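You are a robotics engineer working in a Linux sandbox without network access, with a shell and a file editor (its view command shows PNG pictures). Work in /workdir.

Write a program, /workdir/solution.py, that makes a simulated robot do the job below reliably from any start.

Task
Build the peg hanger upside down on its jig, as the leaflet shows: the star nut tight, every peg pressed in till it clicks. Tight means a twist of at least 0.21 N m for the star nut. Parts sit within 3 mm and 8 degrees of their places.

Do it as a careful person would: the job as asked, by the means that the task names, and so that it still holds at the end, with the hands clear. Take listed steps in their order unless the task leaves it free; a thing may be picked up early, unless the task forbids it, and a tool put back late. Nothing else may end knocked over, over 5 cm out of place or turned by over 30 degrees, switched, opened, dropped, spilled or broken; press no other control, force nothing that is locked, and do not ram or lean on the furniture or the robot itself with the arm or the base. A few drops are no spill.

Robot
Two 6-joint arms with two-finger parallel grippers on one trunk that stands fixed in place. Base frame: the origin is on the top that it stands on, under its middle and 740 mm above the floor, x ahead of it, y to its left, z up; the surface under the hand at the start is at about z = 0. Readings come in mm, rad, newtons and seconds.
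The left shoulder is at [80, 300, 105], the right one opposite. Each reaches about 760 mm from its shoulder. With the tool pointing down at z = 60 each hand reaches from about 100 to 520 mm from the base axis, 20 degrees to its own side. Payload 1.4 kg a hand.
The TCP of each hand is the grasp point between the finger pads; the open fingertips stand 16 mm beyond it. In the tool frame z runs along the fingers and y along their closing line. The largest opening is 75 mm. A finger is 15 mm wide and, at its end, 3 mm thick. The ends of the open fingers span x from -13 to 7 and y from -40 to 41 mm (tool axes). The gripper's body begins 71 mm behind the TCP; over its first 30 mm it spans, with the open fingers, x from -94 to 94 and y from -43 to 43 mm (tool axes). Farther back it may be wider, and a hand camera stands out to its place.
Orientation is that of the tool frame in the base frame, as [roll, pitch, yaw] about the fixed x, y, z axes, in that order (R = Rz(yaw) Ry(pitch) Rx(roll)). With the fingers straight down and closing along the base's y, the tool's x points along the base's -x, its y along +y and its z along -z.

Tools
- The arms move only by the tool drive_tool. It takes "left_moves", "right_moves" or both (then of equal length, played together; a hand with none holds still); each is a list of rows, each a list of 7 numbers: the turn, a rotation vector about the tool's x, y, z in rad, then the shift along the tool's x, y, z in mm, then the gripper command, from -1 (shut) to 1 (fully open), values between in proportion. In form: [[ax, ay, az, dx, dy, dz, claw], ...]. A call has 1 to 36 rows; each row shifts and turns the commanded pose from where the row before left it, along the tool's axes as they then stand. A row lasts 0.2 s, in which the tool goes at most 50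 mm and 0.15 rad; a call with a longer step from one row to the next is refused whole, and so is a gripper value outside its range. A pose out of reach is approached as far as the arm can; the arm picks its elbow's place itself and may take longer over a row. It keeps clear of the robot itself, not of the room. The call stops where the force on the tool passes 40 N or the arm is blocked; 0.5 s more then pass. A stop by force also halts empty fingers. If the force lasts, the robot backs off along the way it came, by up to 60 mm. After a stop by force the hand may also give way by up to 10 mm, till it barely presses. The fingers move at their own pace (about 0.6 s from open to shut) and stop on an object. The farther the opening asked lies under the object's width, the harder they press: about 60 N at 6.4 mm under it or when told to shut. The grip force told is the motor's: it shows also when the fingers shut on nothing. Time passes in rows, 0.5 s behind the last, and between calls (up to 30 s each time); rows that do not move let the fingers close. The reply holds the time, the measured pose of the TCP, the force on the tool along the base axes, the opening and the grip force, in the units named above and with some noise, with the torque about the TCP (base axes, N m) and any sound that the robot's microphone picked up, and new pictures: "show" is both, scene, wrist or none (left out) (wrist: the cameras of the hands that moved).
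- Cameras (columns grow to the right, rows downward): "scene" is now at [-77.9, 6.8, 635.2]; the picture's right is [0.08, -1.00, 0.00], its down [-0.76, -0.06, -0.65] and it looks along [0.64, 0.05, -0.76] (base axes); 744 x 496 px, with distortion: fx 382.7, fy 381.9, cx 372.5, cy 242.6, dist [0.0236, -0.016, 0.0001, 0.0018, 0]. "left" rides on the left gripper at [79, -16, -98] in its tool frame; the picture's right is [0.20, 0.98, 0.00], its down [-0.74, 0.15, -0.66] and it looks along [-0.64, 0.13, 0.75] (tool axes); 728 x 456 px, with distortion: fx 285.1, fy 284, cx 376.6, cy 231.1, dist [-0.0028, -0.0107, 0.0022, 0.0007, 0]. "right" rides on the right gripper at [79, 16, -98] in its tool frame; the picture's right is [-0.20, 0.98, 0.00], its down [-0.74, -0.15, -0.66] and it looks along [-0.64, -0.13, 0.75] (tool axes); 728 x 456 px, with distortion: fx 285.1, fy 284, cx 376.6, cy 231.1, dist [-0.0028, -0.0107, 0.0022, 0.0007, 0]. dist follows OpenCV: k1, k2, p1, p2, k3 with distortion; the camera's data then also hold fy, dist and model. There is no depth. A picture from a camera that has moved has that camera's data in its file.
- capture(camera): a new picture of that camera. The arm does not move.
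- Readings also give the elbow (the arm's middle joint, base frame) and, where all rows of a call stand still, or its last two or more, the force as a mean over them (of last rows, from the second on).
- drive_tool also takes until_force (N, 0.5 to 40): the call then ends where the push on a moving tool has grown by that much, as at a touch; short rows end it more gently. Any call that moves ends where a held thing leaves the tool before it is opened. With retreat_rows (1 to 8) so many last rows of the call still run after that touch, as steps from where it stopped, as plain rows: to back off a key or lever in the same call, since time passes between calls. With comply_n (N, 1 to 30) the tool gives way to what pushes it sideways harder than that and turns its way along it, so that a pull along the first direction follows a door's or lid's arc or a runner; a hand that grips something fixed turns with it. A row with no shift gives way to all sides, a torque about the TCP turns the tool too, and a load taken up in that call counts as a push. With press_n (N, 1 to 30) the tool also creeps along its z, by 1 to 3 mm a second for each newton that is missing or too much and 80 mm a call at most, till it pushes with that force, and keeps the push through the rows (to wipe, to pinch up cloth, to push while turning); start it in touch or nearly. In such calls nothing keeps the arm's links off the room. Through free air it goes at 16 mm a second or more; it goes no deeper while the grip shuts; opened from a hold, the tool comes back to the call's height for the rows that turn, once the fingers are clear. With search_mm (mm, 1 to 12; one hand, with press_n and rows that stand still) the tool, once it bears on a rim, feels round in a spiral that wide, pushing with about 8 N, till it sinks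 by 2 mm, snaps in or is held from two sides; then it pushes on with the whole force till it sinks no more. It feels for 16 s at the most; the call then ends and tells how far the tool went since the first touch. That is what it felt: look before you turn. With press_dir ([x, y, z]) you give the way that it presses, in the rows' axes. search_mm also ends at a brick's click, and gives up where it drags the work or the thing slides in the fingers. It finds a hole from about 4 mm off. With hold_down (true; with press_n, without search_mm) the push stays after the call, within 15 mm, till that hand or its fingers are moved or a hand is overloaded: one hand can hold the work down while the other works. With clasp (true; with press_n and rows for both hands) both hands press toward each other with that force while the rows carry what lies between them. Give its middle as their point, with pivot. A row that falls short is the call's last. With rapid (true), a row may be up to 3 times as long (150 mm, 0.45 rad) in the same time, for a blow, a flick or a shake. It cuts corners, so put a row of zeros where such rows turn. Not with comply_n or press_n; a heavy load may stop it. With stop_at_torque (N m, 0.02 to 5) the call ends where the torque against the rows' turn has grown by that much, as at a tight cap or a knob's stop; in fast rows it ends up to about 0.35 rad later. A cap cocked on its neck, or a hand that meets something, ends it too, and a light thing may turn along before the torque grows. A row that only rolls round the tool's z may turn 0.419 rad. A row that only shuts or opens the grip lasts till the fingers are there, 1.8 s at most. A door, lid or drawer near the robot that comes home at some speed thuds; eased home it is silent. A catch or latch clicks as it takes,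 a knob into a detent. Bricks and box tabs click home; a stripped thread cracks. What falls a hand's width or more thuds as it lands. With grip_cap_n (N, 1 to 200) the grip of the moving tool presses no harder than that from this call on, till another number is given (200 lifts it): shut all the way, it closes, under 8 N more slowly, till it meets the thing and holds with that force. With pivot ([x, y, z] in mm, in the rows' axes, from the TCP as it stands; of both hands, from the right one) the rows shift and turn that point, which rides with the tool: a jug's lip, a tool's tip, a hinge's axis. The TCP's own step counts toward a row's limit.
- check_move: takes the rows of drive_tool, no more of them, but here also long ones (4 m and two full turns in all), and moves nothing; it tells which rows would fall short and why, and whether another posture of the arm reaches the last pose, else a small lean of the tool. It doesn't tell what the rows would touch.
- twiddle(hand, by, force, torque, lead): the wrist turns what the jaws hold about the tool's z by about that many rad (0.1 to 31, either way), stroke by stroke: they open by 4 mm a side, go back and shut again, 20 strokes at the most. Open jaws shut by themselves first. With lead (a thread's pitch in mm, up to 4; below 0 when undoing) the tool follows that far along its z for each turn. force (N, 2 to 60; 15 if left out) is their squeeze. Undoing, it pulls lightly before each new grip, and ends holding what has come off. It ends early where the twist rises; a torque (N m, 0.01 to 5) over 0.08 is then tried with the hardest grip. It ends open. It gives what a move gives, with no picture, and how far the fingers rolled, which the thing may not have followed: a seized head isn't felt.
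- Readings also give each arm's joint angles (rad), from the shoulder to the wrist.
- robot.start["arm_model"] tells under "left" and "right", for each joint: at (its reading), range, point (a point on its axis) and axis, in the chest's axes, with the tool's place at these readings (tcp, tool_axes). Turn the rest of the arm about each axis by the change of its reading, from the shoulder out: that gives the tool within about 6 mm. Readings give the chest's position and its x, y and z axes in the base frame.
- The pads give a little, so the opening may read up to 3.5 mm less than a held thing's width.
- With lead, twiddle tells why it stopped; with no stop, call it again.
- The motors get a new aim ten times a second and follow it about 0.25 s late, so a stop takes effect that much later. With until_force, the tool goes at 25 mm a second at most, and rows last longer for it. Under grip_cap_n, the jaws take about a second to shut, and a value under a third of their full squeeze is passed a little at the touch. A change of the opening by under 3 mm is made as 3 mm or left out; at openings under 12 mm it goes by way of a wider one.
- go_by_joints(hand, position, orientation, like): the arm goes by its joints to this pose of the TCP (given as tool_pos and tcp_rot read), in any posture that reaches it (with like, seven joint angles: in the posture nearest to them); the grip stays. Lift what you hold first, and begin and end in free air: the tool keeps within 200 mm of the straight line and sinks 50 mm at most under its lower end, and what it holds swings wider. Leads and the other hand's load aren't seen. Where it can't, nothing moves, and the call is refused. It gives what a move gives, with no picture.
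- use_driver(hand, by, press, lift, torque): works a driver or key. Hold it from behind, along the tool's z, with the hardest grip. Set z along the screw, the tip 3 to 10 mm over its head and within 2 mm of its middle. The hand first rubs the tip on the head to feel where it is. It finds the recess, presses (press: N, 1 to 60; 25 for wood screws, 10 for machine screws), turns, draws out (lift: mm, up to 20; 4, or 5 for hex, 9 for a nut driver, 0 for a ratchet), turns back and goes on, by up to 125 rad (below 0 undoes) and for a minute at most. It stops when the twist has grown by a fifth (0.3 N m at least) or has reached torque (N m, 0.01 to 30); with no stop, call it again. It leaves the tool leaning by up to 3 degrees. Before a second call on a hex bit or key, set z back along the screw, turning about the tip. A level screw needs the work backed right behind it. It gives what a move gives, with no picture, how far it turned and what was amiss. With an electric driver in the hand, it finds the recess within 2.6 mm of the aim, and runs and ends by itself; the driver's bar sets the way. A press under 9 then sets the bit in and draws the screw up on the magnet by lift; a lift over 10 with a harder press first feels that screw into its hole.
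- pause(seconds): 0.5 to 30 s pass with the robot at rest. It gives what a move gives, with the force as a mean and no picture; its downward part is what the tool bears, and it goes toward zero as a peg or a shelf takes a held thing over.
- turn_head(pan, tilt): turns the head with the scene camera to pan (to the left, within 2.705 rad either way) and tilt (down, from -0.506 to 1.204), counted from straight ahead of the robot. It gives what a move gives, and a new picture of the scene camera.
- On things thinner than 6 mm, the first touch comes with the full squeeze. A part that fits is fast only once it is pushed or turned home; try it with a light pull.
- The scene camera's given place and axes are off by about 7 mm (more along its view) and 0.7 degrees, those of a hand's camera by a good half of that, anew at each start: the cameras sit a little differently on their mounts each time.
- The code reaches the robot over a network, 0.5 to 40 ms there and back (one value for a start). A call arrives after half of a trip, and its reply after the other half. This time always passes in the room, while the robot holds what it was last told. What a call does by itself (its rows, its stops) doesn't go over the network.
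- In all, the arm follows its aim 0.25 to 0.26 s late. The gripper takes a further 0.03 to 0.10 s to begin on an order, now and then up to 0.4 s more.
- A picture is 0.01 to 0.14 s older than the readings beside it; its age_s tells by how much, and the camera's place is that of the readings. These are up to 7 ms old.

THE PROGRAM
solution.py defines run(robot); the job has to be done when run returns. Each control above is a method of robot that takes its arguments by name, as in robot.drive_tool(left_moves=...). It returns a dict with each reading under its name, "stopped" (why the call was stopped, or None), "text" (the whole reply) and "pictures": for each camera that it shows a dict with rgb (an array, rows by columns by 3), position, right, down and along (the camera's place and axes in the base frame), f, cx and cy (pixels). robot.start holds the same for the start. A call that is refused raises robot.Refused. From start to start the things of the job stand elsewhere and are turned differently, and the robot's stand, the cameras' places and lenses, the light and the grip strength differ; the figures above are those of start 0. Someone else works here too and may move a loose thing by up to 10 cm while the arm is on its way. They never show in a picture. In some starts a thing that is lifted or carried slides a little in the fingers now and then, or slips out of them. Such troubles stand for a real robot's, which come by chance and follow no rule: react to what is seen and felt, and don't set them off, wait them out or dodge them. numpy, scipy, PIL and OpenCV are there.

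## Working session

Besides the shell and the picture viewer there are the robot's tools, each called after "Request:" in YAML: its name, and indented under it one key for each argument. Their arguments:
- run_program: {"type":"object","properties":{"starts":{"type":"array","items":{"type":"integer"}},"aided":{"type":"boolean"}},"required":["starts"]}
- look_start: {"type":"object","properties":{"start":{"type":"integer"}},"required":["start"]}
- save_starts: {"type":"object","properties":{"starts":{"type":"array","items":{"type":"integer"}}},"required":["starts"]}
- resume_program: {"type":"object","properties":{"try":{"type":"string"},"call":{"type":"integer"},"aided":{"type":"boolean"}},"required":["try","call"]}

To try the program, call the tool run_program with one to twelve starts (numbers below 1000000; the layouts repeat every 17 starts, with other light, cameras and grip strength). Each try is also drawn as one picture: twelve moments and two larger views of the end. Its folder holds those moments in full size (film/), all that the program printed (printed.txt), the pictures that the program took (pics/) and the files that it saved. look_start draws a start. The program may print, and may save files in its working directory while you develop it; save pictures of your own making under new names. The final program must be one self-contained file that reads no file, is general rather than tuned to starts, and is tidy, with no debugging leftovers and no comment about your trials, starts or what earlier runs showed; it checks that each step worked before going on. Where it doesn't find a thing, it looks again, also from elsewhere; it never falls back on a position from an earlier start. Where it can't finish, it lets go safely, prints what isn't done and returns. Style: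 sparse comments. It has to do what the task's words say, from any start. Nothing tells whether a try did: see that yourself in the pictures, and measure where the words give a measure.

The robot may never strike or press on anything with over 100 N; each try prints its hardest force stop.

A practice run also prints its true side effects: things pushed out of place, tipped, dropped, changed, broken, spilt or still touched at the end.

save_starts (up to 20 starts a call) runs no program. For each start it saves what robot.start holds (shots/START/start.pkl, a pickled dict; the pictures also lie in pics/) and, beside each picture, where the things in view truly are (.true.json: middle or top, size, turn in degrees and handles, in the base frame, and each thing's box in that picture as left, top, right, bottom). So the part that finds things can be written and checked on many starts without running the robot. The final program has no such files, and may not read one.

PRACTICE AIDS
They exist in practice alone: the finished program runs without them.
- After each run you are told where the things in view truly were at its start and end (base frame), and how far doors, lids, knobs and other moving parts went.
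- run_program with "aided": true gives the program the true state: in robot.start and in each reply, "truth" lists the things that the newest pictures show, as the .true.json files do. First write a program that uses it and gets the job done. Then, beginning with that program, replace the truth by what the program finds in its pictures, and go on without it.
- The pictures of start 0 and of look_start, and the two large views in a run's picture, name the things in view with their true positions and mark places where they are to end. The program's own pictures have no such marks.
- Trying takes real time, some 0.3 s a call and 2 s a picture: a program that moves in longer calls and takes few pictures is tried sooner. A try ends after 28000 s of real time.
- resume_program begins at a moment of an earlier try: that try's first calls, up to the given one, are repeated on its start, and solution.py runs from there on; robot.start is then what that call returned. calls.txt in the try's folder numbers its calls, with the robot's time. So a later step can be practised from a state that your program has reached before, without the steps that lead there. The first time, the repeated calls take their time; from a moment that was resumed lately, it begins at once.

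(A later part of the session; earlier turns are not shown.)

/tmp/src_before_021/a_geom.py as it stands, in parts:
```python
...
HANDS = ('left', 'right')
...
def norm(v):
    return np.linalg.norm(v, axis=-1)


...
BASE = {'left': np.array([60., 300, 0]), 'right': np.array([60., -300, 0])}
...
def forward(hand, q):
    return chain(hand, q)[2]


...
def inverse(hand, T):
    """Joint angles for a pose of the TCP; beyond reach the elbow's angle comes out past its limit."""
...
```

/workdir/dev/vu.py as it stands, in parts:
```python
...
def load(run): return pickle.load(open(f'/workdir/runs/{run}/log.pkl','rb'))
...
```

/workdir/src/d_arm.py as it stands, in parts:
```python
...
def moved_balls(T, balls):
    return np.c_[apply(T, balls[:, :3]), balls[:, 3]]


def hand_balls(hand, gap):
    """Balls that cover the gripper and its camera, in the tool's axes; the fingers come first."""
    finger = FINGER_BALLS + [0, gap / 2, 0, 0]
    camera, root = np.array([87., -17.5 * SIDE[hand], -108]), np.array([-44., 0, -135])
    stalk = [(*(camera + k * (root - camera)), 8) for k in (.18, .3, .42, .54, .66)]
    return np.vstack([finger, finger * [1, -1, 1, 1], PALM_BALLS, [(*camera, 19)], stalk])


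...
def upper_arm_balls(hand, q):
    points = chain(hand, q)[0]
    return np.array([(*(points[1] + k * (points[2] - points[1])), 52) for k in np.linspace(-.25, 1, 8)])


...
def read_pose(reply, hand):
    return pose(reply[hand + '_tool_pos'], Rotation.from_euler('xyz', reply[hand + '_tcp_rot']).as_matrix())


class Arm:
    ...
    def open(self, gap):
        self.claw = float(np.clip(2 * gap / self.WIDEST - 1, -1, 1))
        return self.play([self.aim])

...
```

Request:
resume_program:
  try: "018_start0"
  call: 607

```text
start 0: the program ran to its end; ended at 952 s after 220 calls; force stops 0; side effects: none; picture: runs/021_start0/film.png
truly, at the start (base frame, mm): hanger arm middle [262.0, 235.0, 9.0], turned 8.0 degrees; hanger arm middle [332.0, 318.0, 9.0], turned 25.0 degrees; hanger arm middle [323.0, 397.0, 9.0], turned -178.0 degrees; hanger arm middle [254.0, 465.0, 9.0], turned -10.0 degrees; lock disc middle [459.0, 315.0, 9.0], turned -89.0 degrees; large yellow peg middle [167.0, -239.0, 43.0], turned -92.0 degrees; small red peg middle [169.0, -187.0, 34.0], turned -92.0 degrees; large yellow peg middle [221.0, -189.0, 43.0], turned -92.0 degrees; small red peg middle [165.0, -290.0, 34.0], turned -92.0 degrees; large yellow peg middle [273.0, -191.0, 43.0], turned -92.0 degrees; small red peg middle [219.0, -241.0, 34.0], turned -92.0 degrees; large yellow peg middle [269.0, -295.0, 43.0], turned -92.0 degrees; small red peg middle [271.0, -243.0, 34.0], turned -92.0 degrees; star nut middle [405.0, -138.0, 17.0], turned -66.0 degrees; green peg middle [217.0, -293.0, 39.0], turned -92.0 degrees; peg stand middle [219.0, -241.0, 8.0], turned -92.0 degrees
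truly, at the end (base frame, mm): hanger arm middle [384.0, 112.0, 102.0], turned 44.0 degrees; hanger arm middle [382.0, -13.0, 102.0], turned -45.0 degrees; hanger arm middle [260.0, 115.0, 102.0], turned 132.0 degrees; hanger arm middle [257.0, -12.0, 102.0], turned -135.0 degrees; lock disc middle [321.0, 50.0, 116.0], turned -79.0 degrees; large yellow peg middle [256.0, -12.0, 139.0], turned -132.0 degrees; small red peg middle [170.0, -185.0, 34.0], turned -93.0 degrees; large yellow peg middle [383.0, -14.0, 139.0], turned -47.0 degrees; small red peg middle [219.0, 159.0, 131.0], turned -50.0 degrees; large yellow peg middle [385.0, 113.0, 139.0], turned -135.0 degrees; small red peg middle [219.0, -240.0, 34.0], turned -93.0 degrees; large yellow peg middle [259.0, 116.0, 139.0], turned -47.0 degrees; small red peg middle [271.0, -242.0, 34.0], turned -93.0 degrees; star nut middle [320.0, 50.0, 141.0], turned -130.0 degrees; green peg middle [217.0, -292.0, 39.0], turned -93.0 degrees; hanger hub middle [320.0, 50.0, 72.0], turned -45.0 degrees
Traceback (most recent call last):
  File "solution.py", line 1869, in run
    experiment(robot)
    ~~~~~~~~~~^^^^^^^
  File "solution.py", line 1897, in experiment
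    job.let_go(arm); job.look(arm); assembly(job)
    ~~~~~~~~~~^^^^^
  File "solution.py", line 1597, in let_go
    self.withdraw(arm, part.kind)
    ~~~~~~~~~~~~~^^^^^^^^^^^^^^^^
  File "solution.py", line 1525, in withdraw
    arm.follow([arm.lifted(arm.q, arm.T[2, 3] + z) for z in (10, 25, clear_above(kind) + 15)], 10)
    ~~~~~~~~~~^^^^^^^^^^^^^^^^^^^^^^^^^^^^^^^^^^^^^^^^^^^^^^^^^^^^^^^^^^^^^^^^^^^^^^^^^^^^^^^^^^^^
  File "solution.py", line 918, in follow
    raise Trouble(f'the {self.hand} arm was stopped on its way')
<run_path>.Trouble: the left arm was stopped on its way
```

```bash
cd /workdir; egrep -v "track miss|look#|settle|hold moved" runs/021_start0/trace.txt | cut -c1-300 | head -70; egrep "^\[(8[0-9][0-9])\]" runs/021_start0/trace.txt | tail -32 | cut -c1-250
```

```text
[619]    dab off [-0.65, 0.47, -0.47] F [3.8 9.2 6.9]
[620]    rim off [0.46, -3.16, 0.0]
[629]    dab off [-0.55, 0.78, -1.28] F [3.9 7.9 7.0]
[636]     drive_tool None ['heard: snap']
[637]    PRESS True height 0.5
[640]    ASSEMBLY  hu[0.5 0.5 0.1]0.4 ye[  2.1  90.4 112.1]1.0 ba[ 0.5 27.0 94.0]-1.7 ba[  0.8 -26.5  93.9]0.4 ba[27.2  0.4 94.1]-0.7 di[  1.9  -0.4 107.5]-34.9 nu[  0.8  -0.1 125.8]6.4 ba[-25.9   0.5  94.0]0.4
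[640] placed [-0.7 -0.2  0.4 -0.3 -0.7  2.7]
[640] PICK right yellow [ 231.9 -188.6   15.2] lean 20 at [ 0.0  3.0 31.4] heading -90 real 60
[653]    shut 13.3 60.0
[667]    dab off [0.5, -0.42, 0.08] F [1.1 2.2 3.5]
[668]    rim off [2.36, -2.53, -0.0]
[679]    dab off [-0.18, 1.03, -1.2] F [6.5 5.5 6.4]
[684]     drive_tool None ['heard: snap']
[685]    PRESS True height 1.0
[688]    ASSEMBLY  hu[0.8 0.4 0.0]0.2 ye[  2.1  90.4 112.1]1.0 ye[  1.0 -88.9 112.5]2.4 ba[ 0.5 27.3 94.0]-1.3 ba[  0.7 -25.8  93.9]0.7 ba[26.9  0.6 94.0]-0.3 di[  1.6   0.1 107.6]-34.8 nu[  1.0   0.5 125.7]6.8 ba[-26.3   0.3  94.1]0.6
[688] placed [0.3 0.1 1.1 1.5 0.3 1.9]
[688] PICK right yellow [ 282.6 -190.2   16.6] lean 35 at [-4.3  0.0 30.4] heading 0 real 142
[698]    shut 15.8 60.4
[712]    dab off [0.68, 0.46, -1.03] F [-8.3 -9.3 -5.5]
[713]    rim off [2.16, -2.29, -0.0]
[724]    dab off [0.1, -0.03, -1.6] F [2.5 3.3 1.9]
[728]     drive_tool None ['heard: snap']
[729]    PRESS True height -0.2
[732]    ASSEMBLY  hu[0.8 0.4 0.0]0.2 ye[  2.0  90.4 111.9]1.1 ye[ 90.4  -2.1 111.7]0.3 ye[  1.0 -88.9 112.5]2.4 ba[ 0.5 27.3 94.0]-1.3 ba[  0.4 -25.3  93.8]-0.5 ba[27.1  1.3 94.0]-0.5 di[  1.6   0.2 107.6]-34.8 nu[  0.5   1.0 126.1]6.4 ba[-26.7  -0.0  93.9]1.2
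[732] placed [ 0.4 -2.6  0.2  0.3  1.1  0.9]
[732] PICK right yellow [ 177.1 -237.5   15.6] lean 15 at [-2.5  0.0 31.6] heading 0 real 216
[743]    shut 15.6 60.1
[757]    dab off [-0.53, 0.34, -0.86] F [0.5 2.4 3.2]
[758]    rim off [0.73, -3.29, 0.0]
[766]    dab off [0.51, 0.45, -0.22] F [1.2 1.0 4.6]
[776]    dab off [-0.43, -0.34, -2.93] F [1.9 2.2 5.5]
[780]     drive_tool None ['heard: snap']
[781]    PRESS True height 0.9
[784]    ASSEMBLY  hu[ 0.2 -0.6  0.1]0.4 ye[  1.4  89.5 112.2]3.4 ye[-89.4   0.5 112.4]3.9 ye[ 90.3  -2.1 111.5]-1.8 ye[ -0.8 -89.6 112.3]-1.2 ba[ 0.5 26.3 94.0]-2.2 ba[  0.2 -27.1  93.9]-0.1 ba[27.1  1.3 94.0]-0.5 di[  1.4  -1.0 107.6]-34.7 nu[  0.5  -0.7 126.1]8.6 ba[-25.8  -0.3  93.7]-0.1
[784] placed [-0.5  0.3  0.8 -2.7  0.7  4.2]
[784] PICK left red [ 174.5 -289.4   15.3] lean 40 at [ 4.6 -0.0 31.3] heading 180 real 296
[795]    shut 14.8 60.1
[809]    dab off [2.34, -1.01, -1.23] F [ 0.4 -0.2  4.4]
[810]    rim off [-1.46, -3.31, 0.0]
[820]    dab off [0.36, -0.65, -1.57] F [1.1 0.4 2.3]
[824]     drive_tool None ["left hand out of reach, approached as far as the arm can: row 1 (row 1: the arm would meet the robot's body; short by 3.0 mm and 0.017 rad)", 'heard: snap']
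[825]    PRESS True height -2.8
[827]     drive_tool None ["left hand out of reach, approached as far as the arm can: row 1 (row 1: the arm would meet the robot's body; short by 7.0 mm and 0.035 rad)"]
[827] TROUBLE the left arm was stopped on its way
[827] Traceback (most recent call last):
  File "solution.py", line 1869, in run
    experiment(robot)
    ~~~~~~~~~~^^^^^^^
  File "solution.py", line 1897, in experiment
    job.let_go(arm); job.look(arm); assembly(job)
    ~~~~~~~~~~^^^^^
  File "solution.py", line 1597, in let_go
    self.withdraw(arm, part.kind)
    ~~~~~~~~~~~~~^^^^^^^^^^^^^^^^
  File "solution.py", line 1525, in withdraw
    arm.follow([arm.lifted(arm.q, arm.T[2, 3] + z) for z in (10, 25, clear_above(kind) + 15)], 10)
    ~~~~~~~~~~^^^^^^^^^^^^^^^^^^^^^^^^^^^^^^^^^^^^^^^^^^^^^^^^^^^^^^^^^^^^^^^^^^^^^^^^^^^^^^^^^^^^
  File "solution.py", line 918, in follow
    raise Trouble(f'the {self.hand} arm was stopped on its way')
<run_path>.Trouble: the left arm was stopped on its way

[827] real 363
[803]       track miss [ 0.3  0.3 -0.5  0.1 -0.2 -0.0] lead [-2.5 -2.2 -0.1] F [1.2 0.9 1.3]
[804]       track miss [ 0.1  0.6  0.4  0.1 -0.2 -0.0] lead [-2.5 -2.2  0.2] F [1.6 0.1 1.2]
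[805] look#34 l cam [ 0.2 -0.1  0.2  0.0  0.1  0.1] hu:0.68/60 ji:0.68/162 ye:0.30/12 ye:0.66/105 ye:0.70/93 ba:0.76/89 ba:0.76/114 di:0.87/20 ba:0.81/124 re*:0.65/110
[805]       hold moved (tool axes) [-0.0  0.0 -0.1] [-0.1 -0.5  0.1] part at [  5.8 150.0 126.0] [-0.9  0.0 87.9]
[806]       track miss [ 0.7  0.4 -0.7 -0.2 -0.1  0.1] lead [-2.5 -2.4 -0.0] F [1.2 1.6 1.6]
[807]       track miss [ 0.1  0.3 -0.5 -0.0  0.1  0.1] lead [-2.7 -2.5 -0.0] F [1.2 0.1 1.5]
[808]       track miss [ 1.0 -0.5  1.9 -0.1 -0.5  0.1] lead [-2.6 -2.4 -0.0] F [ 0.1  4.3 -0.3]
[809]       track miss [ 1.7 -0.9  4.2 -0.3 -0.9  0.1] lead [-2.5 -2.2 -0.0] F [ 0.4 -0.2  4.4]
[809]    dab off [2.34, -1.01, -1.23] F [ 0.4 -0.2  4.4]
[810] look#35 l cam [-0.0  0.2  0.2 -0.0 -0.0 -0.0] hu:0.70/57 ji:0.67/160 ye:0.61/10 ye:0.67/106 ye:0.71/98 ye:0.64/9 ba:0.76/91 ba:0.75/113 di:0.87/18 nu:0.49/14 ba:0.77/126 re*:0.65/98
[810]       hold moved (tool axes) [ 0.1  0.0 -0.2] [-0.2 -0.5  0.0] part at [  1.2 147.1 120.9] [-1.6  0.5 87.9]
[810]    rim off [-1.46, -3.31, 0.0]
[811]       track miss [ 0.4  0.7 -2.3  0.2 -0.1  0.1] lead [-2.4 -2.0 -0.0] F [-2.8 -1.0 -3.8]
[812]       track miss [-0.1 -0.9 -0.5  0.1 -0.5  0.4] lead [-2.5 -2.3  1.4] F [-1.3 -0.5 -1.2]
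[812]    settle True miss [ 0.2 -0.7 -0.5] lag [ -6.5   4.1 -11.3  12.8  -5.2  12.3]
[813] look#36 l cam [-0.1 -0.0  0.0  0.0 -0.2  0.1] hu:0.76/53 ji:0.68/163 ye:0.52/12 ye:0.66/107 ye:0.71/94 ba:0.73/94 ba:0.77/114 di:0.86/18 ba:0.80/127 re*:0.67/100
[813]       hold moved (tool axes) [0.0 0.0 0.0] [ 0.0 -0.0 -0.0] part at [  3.6 149.1 123.6] [-0.6 -0.3 88.0]
[814]       track miss [-0.0  0.6 -0.1  0.0 -0.1  0.2] lead [-2.4 -1.6  1.8] F [-1.9 -0.4 -1.6]
[815]       track miss [ 0.2  0.6  0.7  0.1 -0.1 -0.2] lead [-2.3 -2.0  2.0] F [2.4 0.4 2.7]
[816]       track miss [ 0.7  0.8  0.3  0.2 -0.1 -0.1] lead [-2.4 -2.4  1.4] F [-1.4  0.9  0.1]
[817]       track miss [ 0.3  0.0 -0.3  0.2  0.3 -0.1] lead [-2.9 -3.0  1.2] F [0.0 1.0 0.0]
[817]    settle False miss [ 0.1  0.1 -0.4] lag [-17.7  -3.1  -3.7   3.1   3.3  26.9]
[818]       track miss [ 0.2 -0.5  1.0 -0.1  0.1 -0.1] lead [-2.9 -2.9  1.2] F [1.6 0.6 2.2]
[819]       track miss [ 0.9 -0.1  2.0 -0.4 -0.0 -0.1] lead [-2.8 -2.7  1.3] F [ 0.7 -0.7  0.8]
[820]       track miss [ 0.1 -0.3  3.9 -0.5 -0.3 -0.1] lead [-2.7 -2.5  1.3] F [1.1 0.4 2.3]
[820]    dab off [0.36, -0.65, -1.57] F [1.1 0.4 2.3]
[824]     drive_tool None ["left hand out of reach, approached as far as the arm can: row 1 (row 1: the arm would meet the robot's body; short by 3.0 mm and 0.017 rad)", 'heard: snap']
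[825]    PRESS True height -2.8
[827]     drive_tool None ["left hand out of reach, approached as far as the arm can: row 1 (row 1: the arm would meet the robot's body; short by 7.0 mm and 0.035 rad)"]
[827] TROUBLE the left arm was stopped on its way
[827] Traceback (most recent call last):
[827] real 363
```

View /workdir/runs/021_start0/film.png

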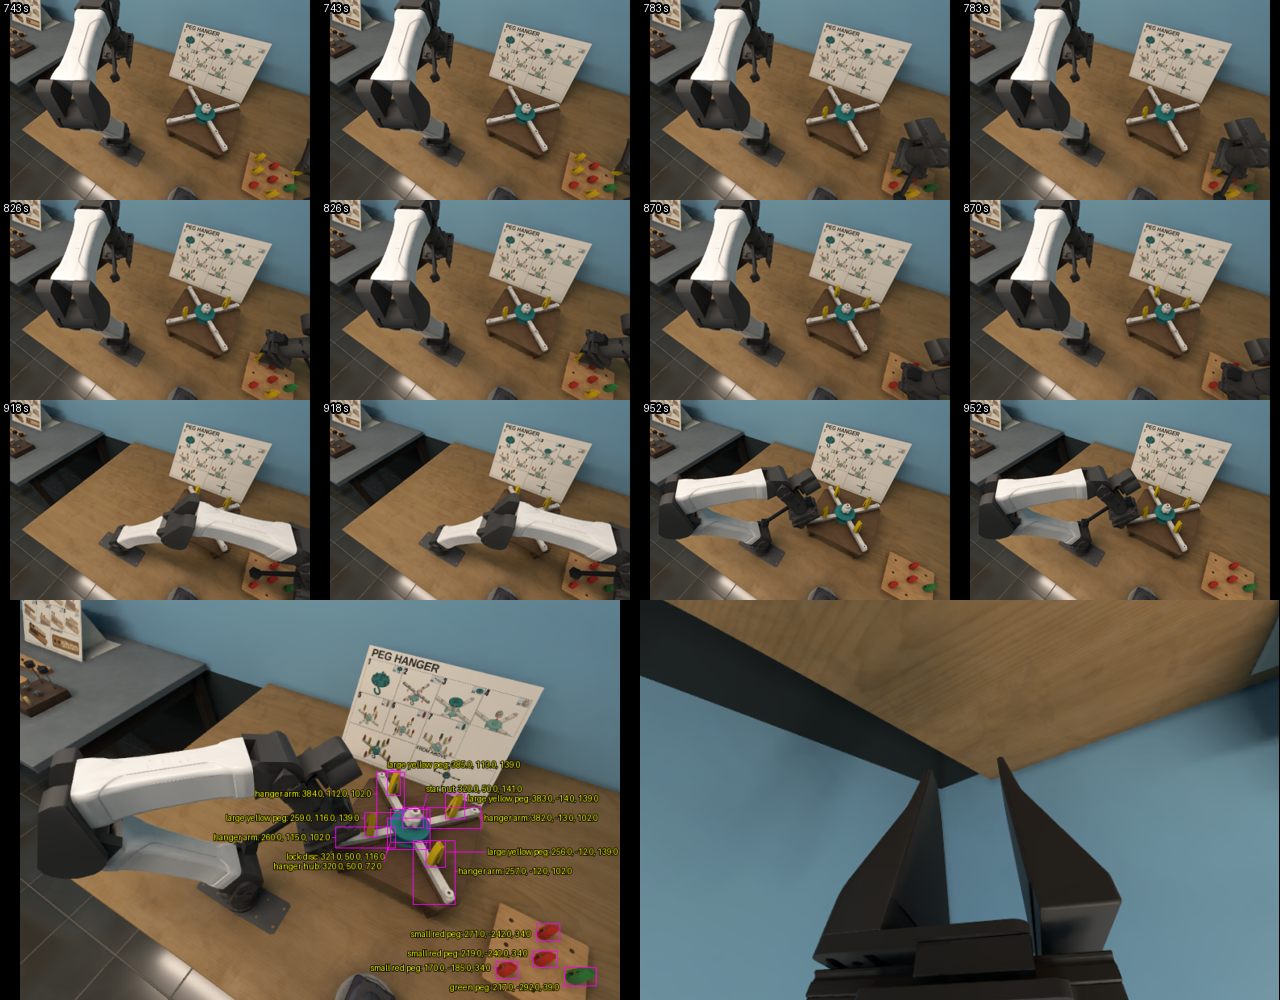

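```bash
cd /workdir && cat > /tmp/a.py <<'EOF'
exec(open('/workdir/dev/lay.py').read())
C=pickle.load(open('runs/021_start0/calls.pkl','rb'))
def gaps(h,q):
    b=moved_balls(forward(h,q),hand_balls(h,30)); u=upper_arm_balls(h,q)
    d=norm(b[:,None,:3]-u[None,:,:3])-b[:,None,3]-u[None,:,3]
    i,j=np.unravel_index(d.argmin(),d.shape); cam=b[-6]
    return round(d.min()),i-len(b),j,'cam r,z',round(norm(cam[:2]-BASE[h][:2])),round(cam[2])
for tool,kw,r in C[-24:]:
    if 'left_tool_pos' in r:
        q=inverse('left',read_pose(r,'left')); print(tool,q,gaps('left',q),'MEET' if 'meet' in r['text'] else '')
import glob
lo=[]
for f in glob.glob('runs/*/calls.pkl'):
    for tool,kw,r in pickle.load(open(f,'rb')):
        for h in HANDS:
            if h+'_moves' in kw: lo.append((gaps(h,inverse(h,read_pose(r,h))),f[5:8],'meet' in r['text']))
print(sorted([l for l in lo if l[1]!='021'])[:5])
EOF
python /tmp/a.py; grep -h -o "row [0-9]*: the arm[^;]*" runs/*/trace.txt | sed 's/row [0-9]*: //' | sort | uniq -c
```

```text
drive_tool [-0.66 -0.66  0.65 -0.6  -0.1  -0.2 ] (22, np.int64(-6), np.int64(2), 'cam r,z', 70, 192) 
drive_tool [-0.68 -0.65  0.65 -0.6  -0.1  -0.18] (22, np.int64(-6), np.int64(2), 'cam r,z', 71, 190) 
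drive_tool [-0.68 -0.65  0.66 -0.61 -0.09 -0.17] (20, np.int64(-6), np.int64(2), 'cam r,z', 71, 188) 
drive_tool [-0.68 -0.65  0.67 -0.62 -0.09 -0.17] (20, np.int64(-6), np.int64(2), 'cam r,z', 72, 187) 
drive_tool [-0.69 -0.66  0.67 -0.63 -0.08 -0.17] (20, np.int64(-6), np.int64(2), 'cam r,z', 72, 186) 
drive_tool [-0.69 -0.66  0.67 -0.62 -0.08 -0.17] (20, np.int64(-6), np.int64(2), 'cam r,z', 72, 186) 
drive_tool [-0.67 -0.63  0.65 -0.6  -0.09 -0.18] (23, np.int64(-6), np.int64(2), 'cam r,z', 73, 191) 
drive_tool [-0.65 -0.63  0.64 -0.6  -0.1  -0.19] (23, np.int64(-6), np.int64(2), 'cam r,z', 73, 192) 
drive_tool [-0.65 -0.63  0.64 -0.59 -0.11 -0.2 ] (24, np.int64(-6), np.int64(2), 'cam r,z', 73, 192) 
drive_tool [-0.65 -0.63  0.64 -0.59 -0.11 -0.2 ] (24, np.int64(-6), np.int64(2), 'cam r,z', 74, 192) 
drive_tool [-0.65 -0.62  0.64 -0.59 -0.11 -0.2 ] (24, np.int64(-6), np.int64(2), 'cam r,z', 74, 192) 
drive_tool [-0.65 -0.63  0.65 -0.6  -0.11 -0.2 ] (23, np.int64(-6), np.int64(2), 'cam r,z', 74, 190) 
drive_tool [-0.64 -0.63  0.66 -0.61 -0.12 -0.2 ] (22, np.int64(-6), np.int64(2), 'cam r,z', 74, 188) 
drive_tool [-0.65 -0.64  0.67 -0.62 -0.11 -0.2 ] (21, np.int64(-6), np.int64(2), 'cam r,z', 73, 186) 
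drive_tool [-0.64 -0.63  0.66 -0.61 -0.11 -0.21] (21, np.int64(-6), np.int64(2), 'cam r,z', 74, 186) 
drive_tool [-0.63 -0.63  0.68 -0.62 -0.12 -0.22] (19, np.int64(-6), np.int64(2), 'cam r,z', 74, 184) 
drive_tool [-0.64 -0.64  0.69 -0.63 -0.12 -0.22] (17, np.int64(-6), np.int64(2), 'cam r,z', 73, 181) 
drive_tool [-0.64 -0.63  0.7  -0.63 -0.11 -0.22] (15, np.int64(-6), np.int64(2), 'cam r,z', 73, 179) MEET
drive_tool [-0.65 -0.64  0.7  -0.64 -0.1  -0.2 ] (15, np.int64(-6), np.int64(2), 'cam r,z', 73, 178) 
drive_tool [-0.65 -0.62  0.74 -0.53 -0.09 -0.2 ] (-5, np.int64(-6), np.int64(2), 'cam r,z', 49, 176) 
drive_tool [-0.65 -0.62  0.75 -0.51 -0.09 -0.2 ] (-8, np.int64(-6), np.int64(2), 'cam r,z', 44, 176) MEET
[((-10, np.int64(-53), np.int64(0), 'cam r,z', 106, 133), '020', False), ((-10, np.int64(-50), np.int64(0), 'cam r,z', 105, 130), '020', False), ((-10, np.int64(-50), np.int64(0), 'cam r,z', 106, 129), '020', False), ((-8, np.int64(-57), np.int64(0), 'cam r,z', 106, 142), '020', False), ((-7, np.int64(-57), np.int64(0), 'cam r,z', 106, 138), '020', False)]
      2 the arm would meet the robot's body
```

```bash
cd /workdir && grep -il "crack" runs/*/trace.txt; egrep -v "track miss|look#|settle|hold moved" runs/015_start0/trace.txt | cut -c1-150 | tail -24; egrep "twist" runs/017_start0/trace.txt | tail -22 | cut -c1-150; grep -c . runs/016_start0/trace.txt
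```

```text
[567]      2 42 [ 1.4 -1.2  0.5  0.1  0.4  3.2] [0.11, -0.04, 0.66] 32.2
[568]      2 45 [ 1.2 -1.3  0.5  0.0  0.4  3.6] [0.07, -0.08, 0.66] 32.2
[569]      2 48 [ 1.1 -1.4  0.5  0.1  0.4  3.7] [0.06, -0.1, 0.7] 32.2
[570]      2 51 [ 1.0 -1.5  0.4 -0.1  0.5  4.1] [0.12, -0.12, 0.76] 32.2
[571]      2 54 [ 0.8 -1.6  0.5 -0.0  0.4  4.4] [0.07, -0.14, 0.75] 32.2
[572]      2 57 [ 0.4 -1.4  0.5  0.1  0.5  3.8] [0.11, -0.24, 0.78] 32.2
[573]      2 60 [-0.3 -1.1  0.6  0.3  0.6  2.8] [0.1, -0.13, 0.55] 32.2
[574]      2 63 [-0.7 -0.3  0.5  0.4  0.5  3.0] [0.15, -0.21, 0.62] 31.9
[575]      2 66 [-1.0 -0.2  0.5  0.6  0.6  3.9] [-0.02, -0.18, 0.72] 31.9
[576]      2 69 [-1.4 -0.2  0.6  0.6  0.7  3.9] [-0.13, -0.68, 0.68] 31.8
[577]      2 72 [-1.3  1.0  0.7  0.5  0.8  4.1] [0.11, -0.24, 0.81] 31.9
[578]      2 75 [-1.4  1.1  0.7  0.4  0.8  4.5] [0.16, -0.31, 0.88] 31.9
[579]      2 78 [-1.3  1.0  0.7  0.5  0.9  4.7] [0.05, -0.44, 1.05] 31.9
[580]      2 81 [-1.4  1.3  0.8  0.8  1.0  4.7] [0.0, -0.15, 0.85] 31.9
[581]      2 84 [-1.3  1.3  1.0  0.7  1.3  5.2] [-0.15, -0.6, 0.87] 32.1
[582]      2 87 [-1.1  1.7  1.1  0.7  1.2  5.5] [0.2, -0.34, 1.03] 32.1
[583]      2 90 [-1.1  1.6  1.0  0.8  1.3  5.5] [0.06, -0.48, 1.1] 32.1
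[584]      2 93 [-1.6  1.2  1.2  0.8  1.3  5.5] [0.1, -0.36, 1.13] 32.1
[585]      2 96 [-1.5  1.4  0.9  0.8  1.2  5.9] [-0.01, -0.41, 1.16] 32.1
[586]      2 99 [-1.4  1.5  0.9  0.7  1.3  6.2] [0.09, -0.43, 1.2] 32.1
[587]      2 102 [-1.5  1.0  0.7  0.7  1.6  5.7] [0.08, -0.46, 1.15] 32.2
[588]      2 105 [-1.5  1.1  0.8  0.9  1.6  6.3] [0.06, -0.51, 1.33] 32.2
[590]    ASSEMBLY 2 hu[ 0.2 -0.3 -0.0]-0.0 ba[ 1.9 26.6 94.1]-0.8 ba[ -2.1 -26.9  93.8]-0.5 ba[27.1 -2.2 93.8]-3.0 di[  0.4  -0.8 107.6]-40.0 nu[ -0.2
[590] real 864
[520]       twist -101 0.14 32.2 [-4.8  6.0 -3.5  3.6  1.7 -3.5]
[521]       twist -120 0.09 32.2 [-2.5  6.6 -5.2  4.2  0.1 -3.8]
[529]       twist -19 0.09 31.9 [-1.5 -3.7 10.5 -5.5 -5.1  0.4]
[530]       twist -39 0.14 31.9 [-3.5  0.8  4.7  0.2  1.3  5.9]
[531]       twist -59 0.1 31.9 [-1.6  5.4 -1.0  4.9  0.4  0.3]
[532]       twist -79 0.11 31.9 [-1.5  5.1 -1.0  5.2 -1.3 -5.7]
[533]       twist -99 0.12 31.9 [-1.5  4.2  0.0  3.4  2.6 -0.8]
[534]       twist -119 0.14 31.9 [-4.2  4.9 -1.7  2.4  7.8  4.7]
[535]       twist -120 0.13 31.9 [-5.3  5.7 -2.5  3.7  8.7  2.6]
[543]       twist -18 0.13 31.6 [-3.2 -1.5  3.4 -0.3 -0.7 -0.1]
[544]       twist -38 0.13 31.6 [-2.1  3.0 -2.0  4.7 -0.1 -1.6]
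[545]       twist -58 0.06 31.6 [-2.8  1.4 -1.0  4.6  1.5 -0.7]
[546]       twist -78 0.13 31.6 [-2.0  2.5 -3.1  5.6  1.4 -1.1]
[547]       twist -98 0.08 31.6 [-2.7  5.5 -7.3  8.8  4.5  0.4]
[548]       twist -118 0.08 31.6 [-2.8  3.7 -4.7  6.7  4.1 -5.6]
[549]       twist -120 0.09 31.6 [-2.7  1.3 -1.1  2.7  4.4 -1.4]
[561]       twist -21 0.16 32.2 [-1.9  6.3 -3.1  1.7 -1.4 -6.8]
[562]       twist -41 0.29 32.2 [ -2.1   4.6  -0.9  -1.4  -3.8 -27.4]
[563]       twist -47 0.42 32.2 [ -3.3   3.0   0.7  -2.5  -2.5 -31.8]
[564]       twist -53 0.45 32.2 [ -2.8   3.4   0.2  -2.2  -7.2 -45.6]
[565]       twist -59 0.52 32.2 [ -2.9   4.8  -1.3  -0.1  -8.6 -52.9]
[566]       twist -65 0.6 32.2 [ -3.4   5.4  -2.5   2.4  -9.6 -59.9]
101
```

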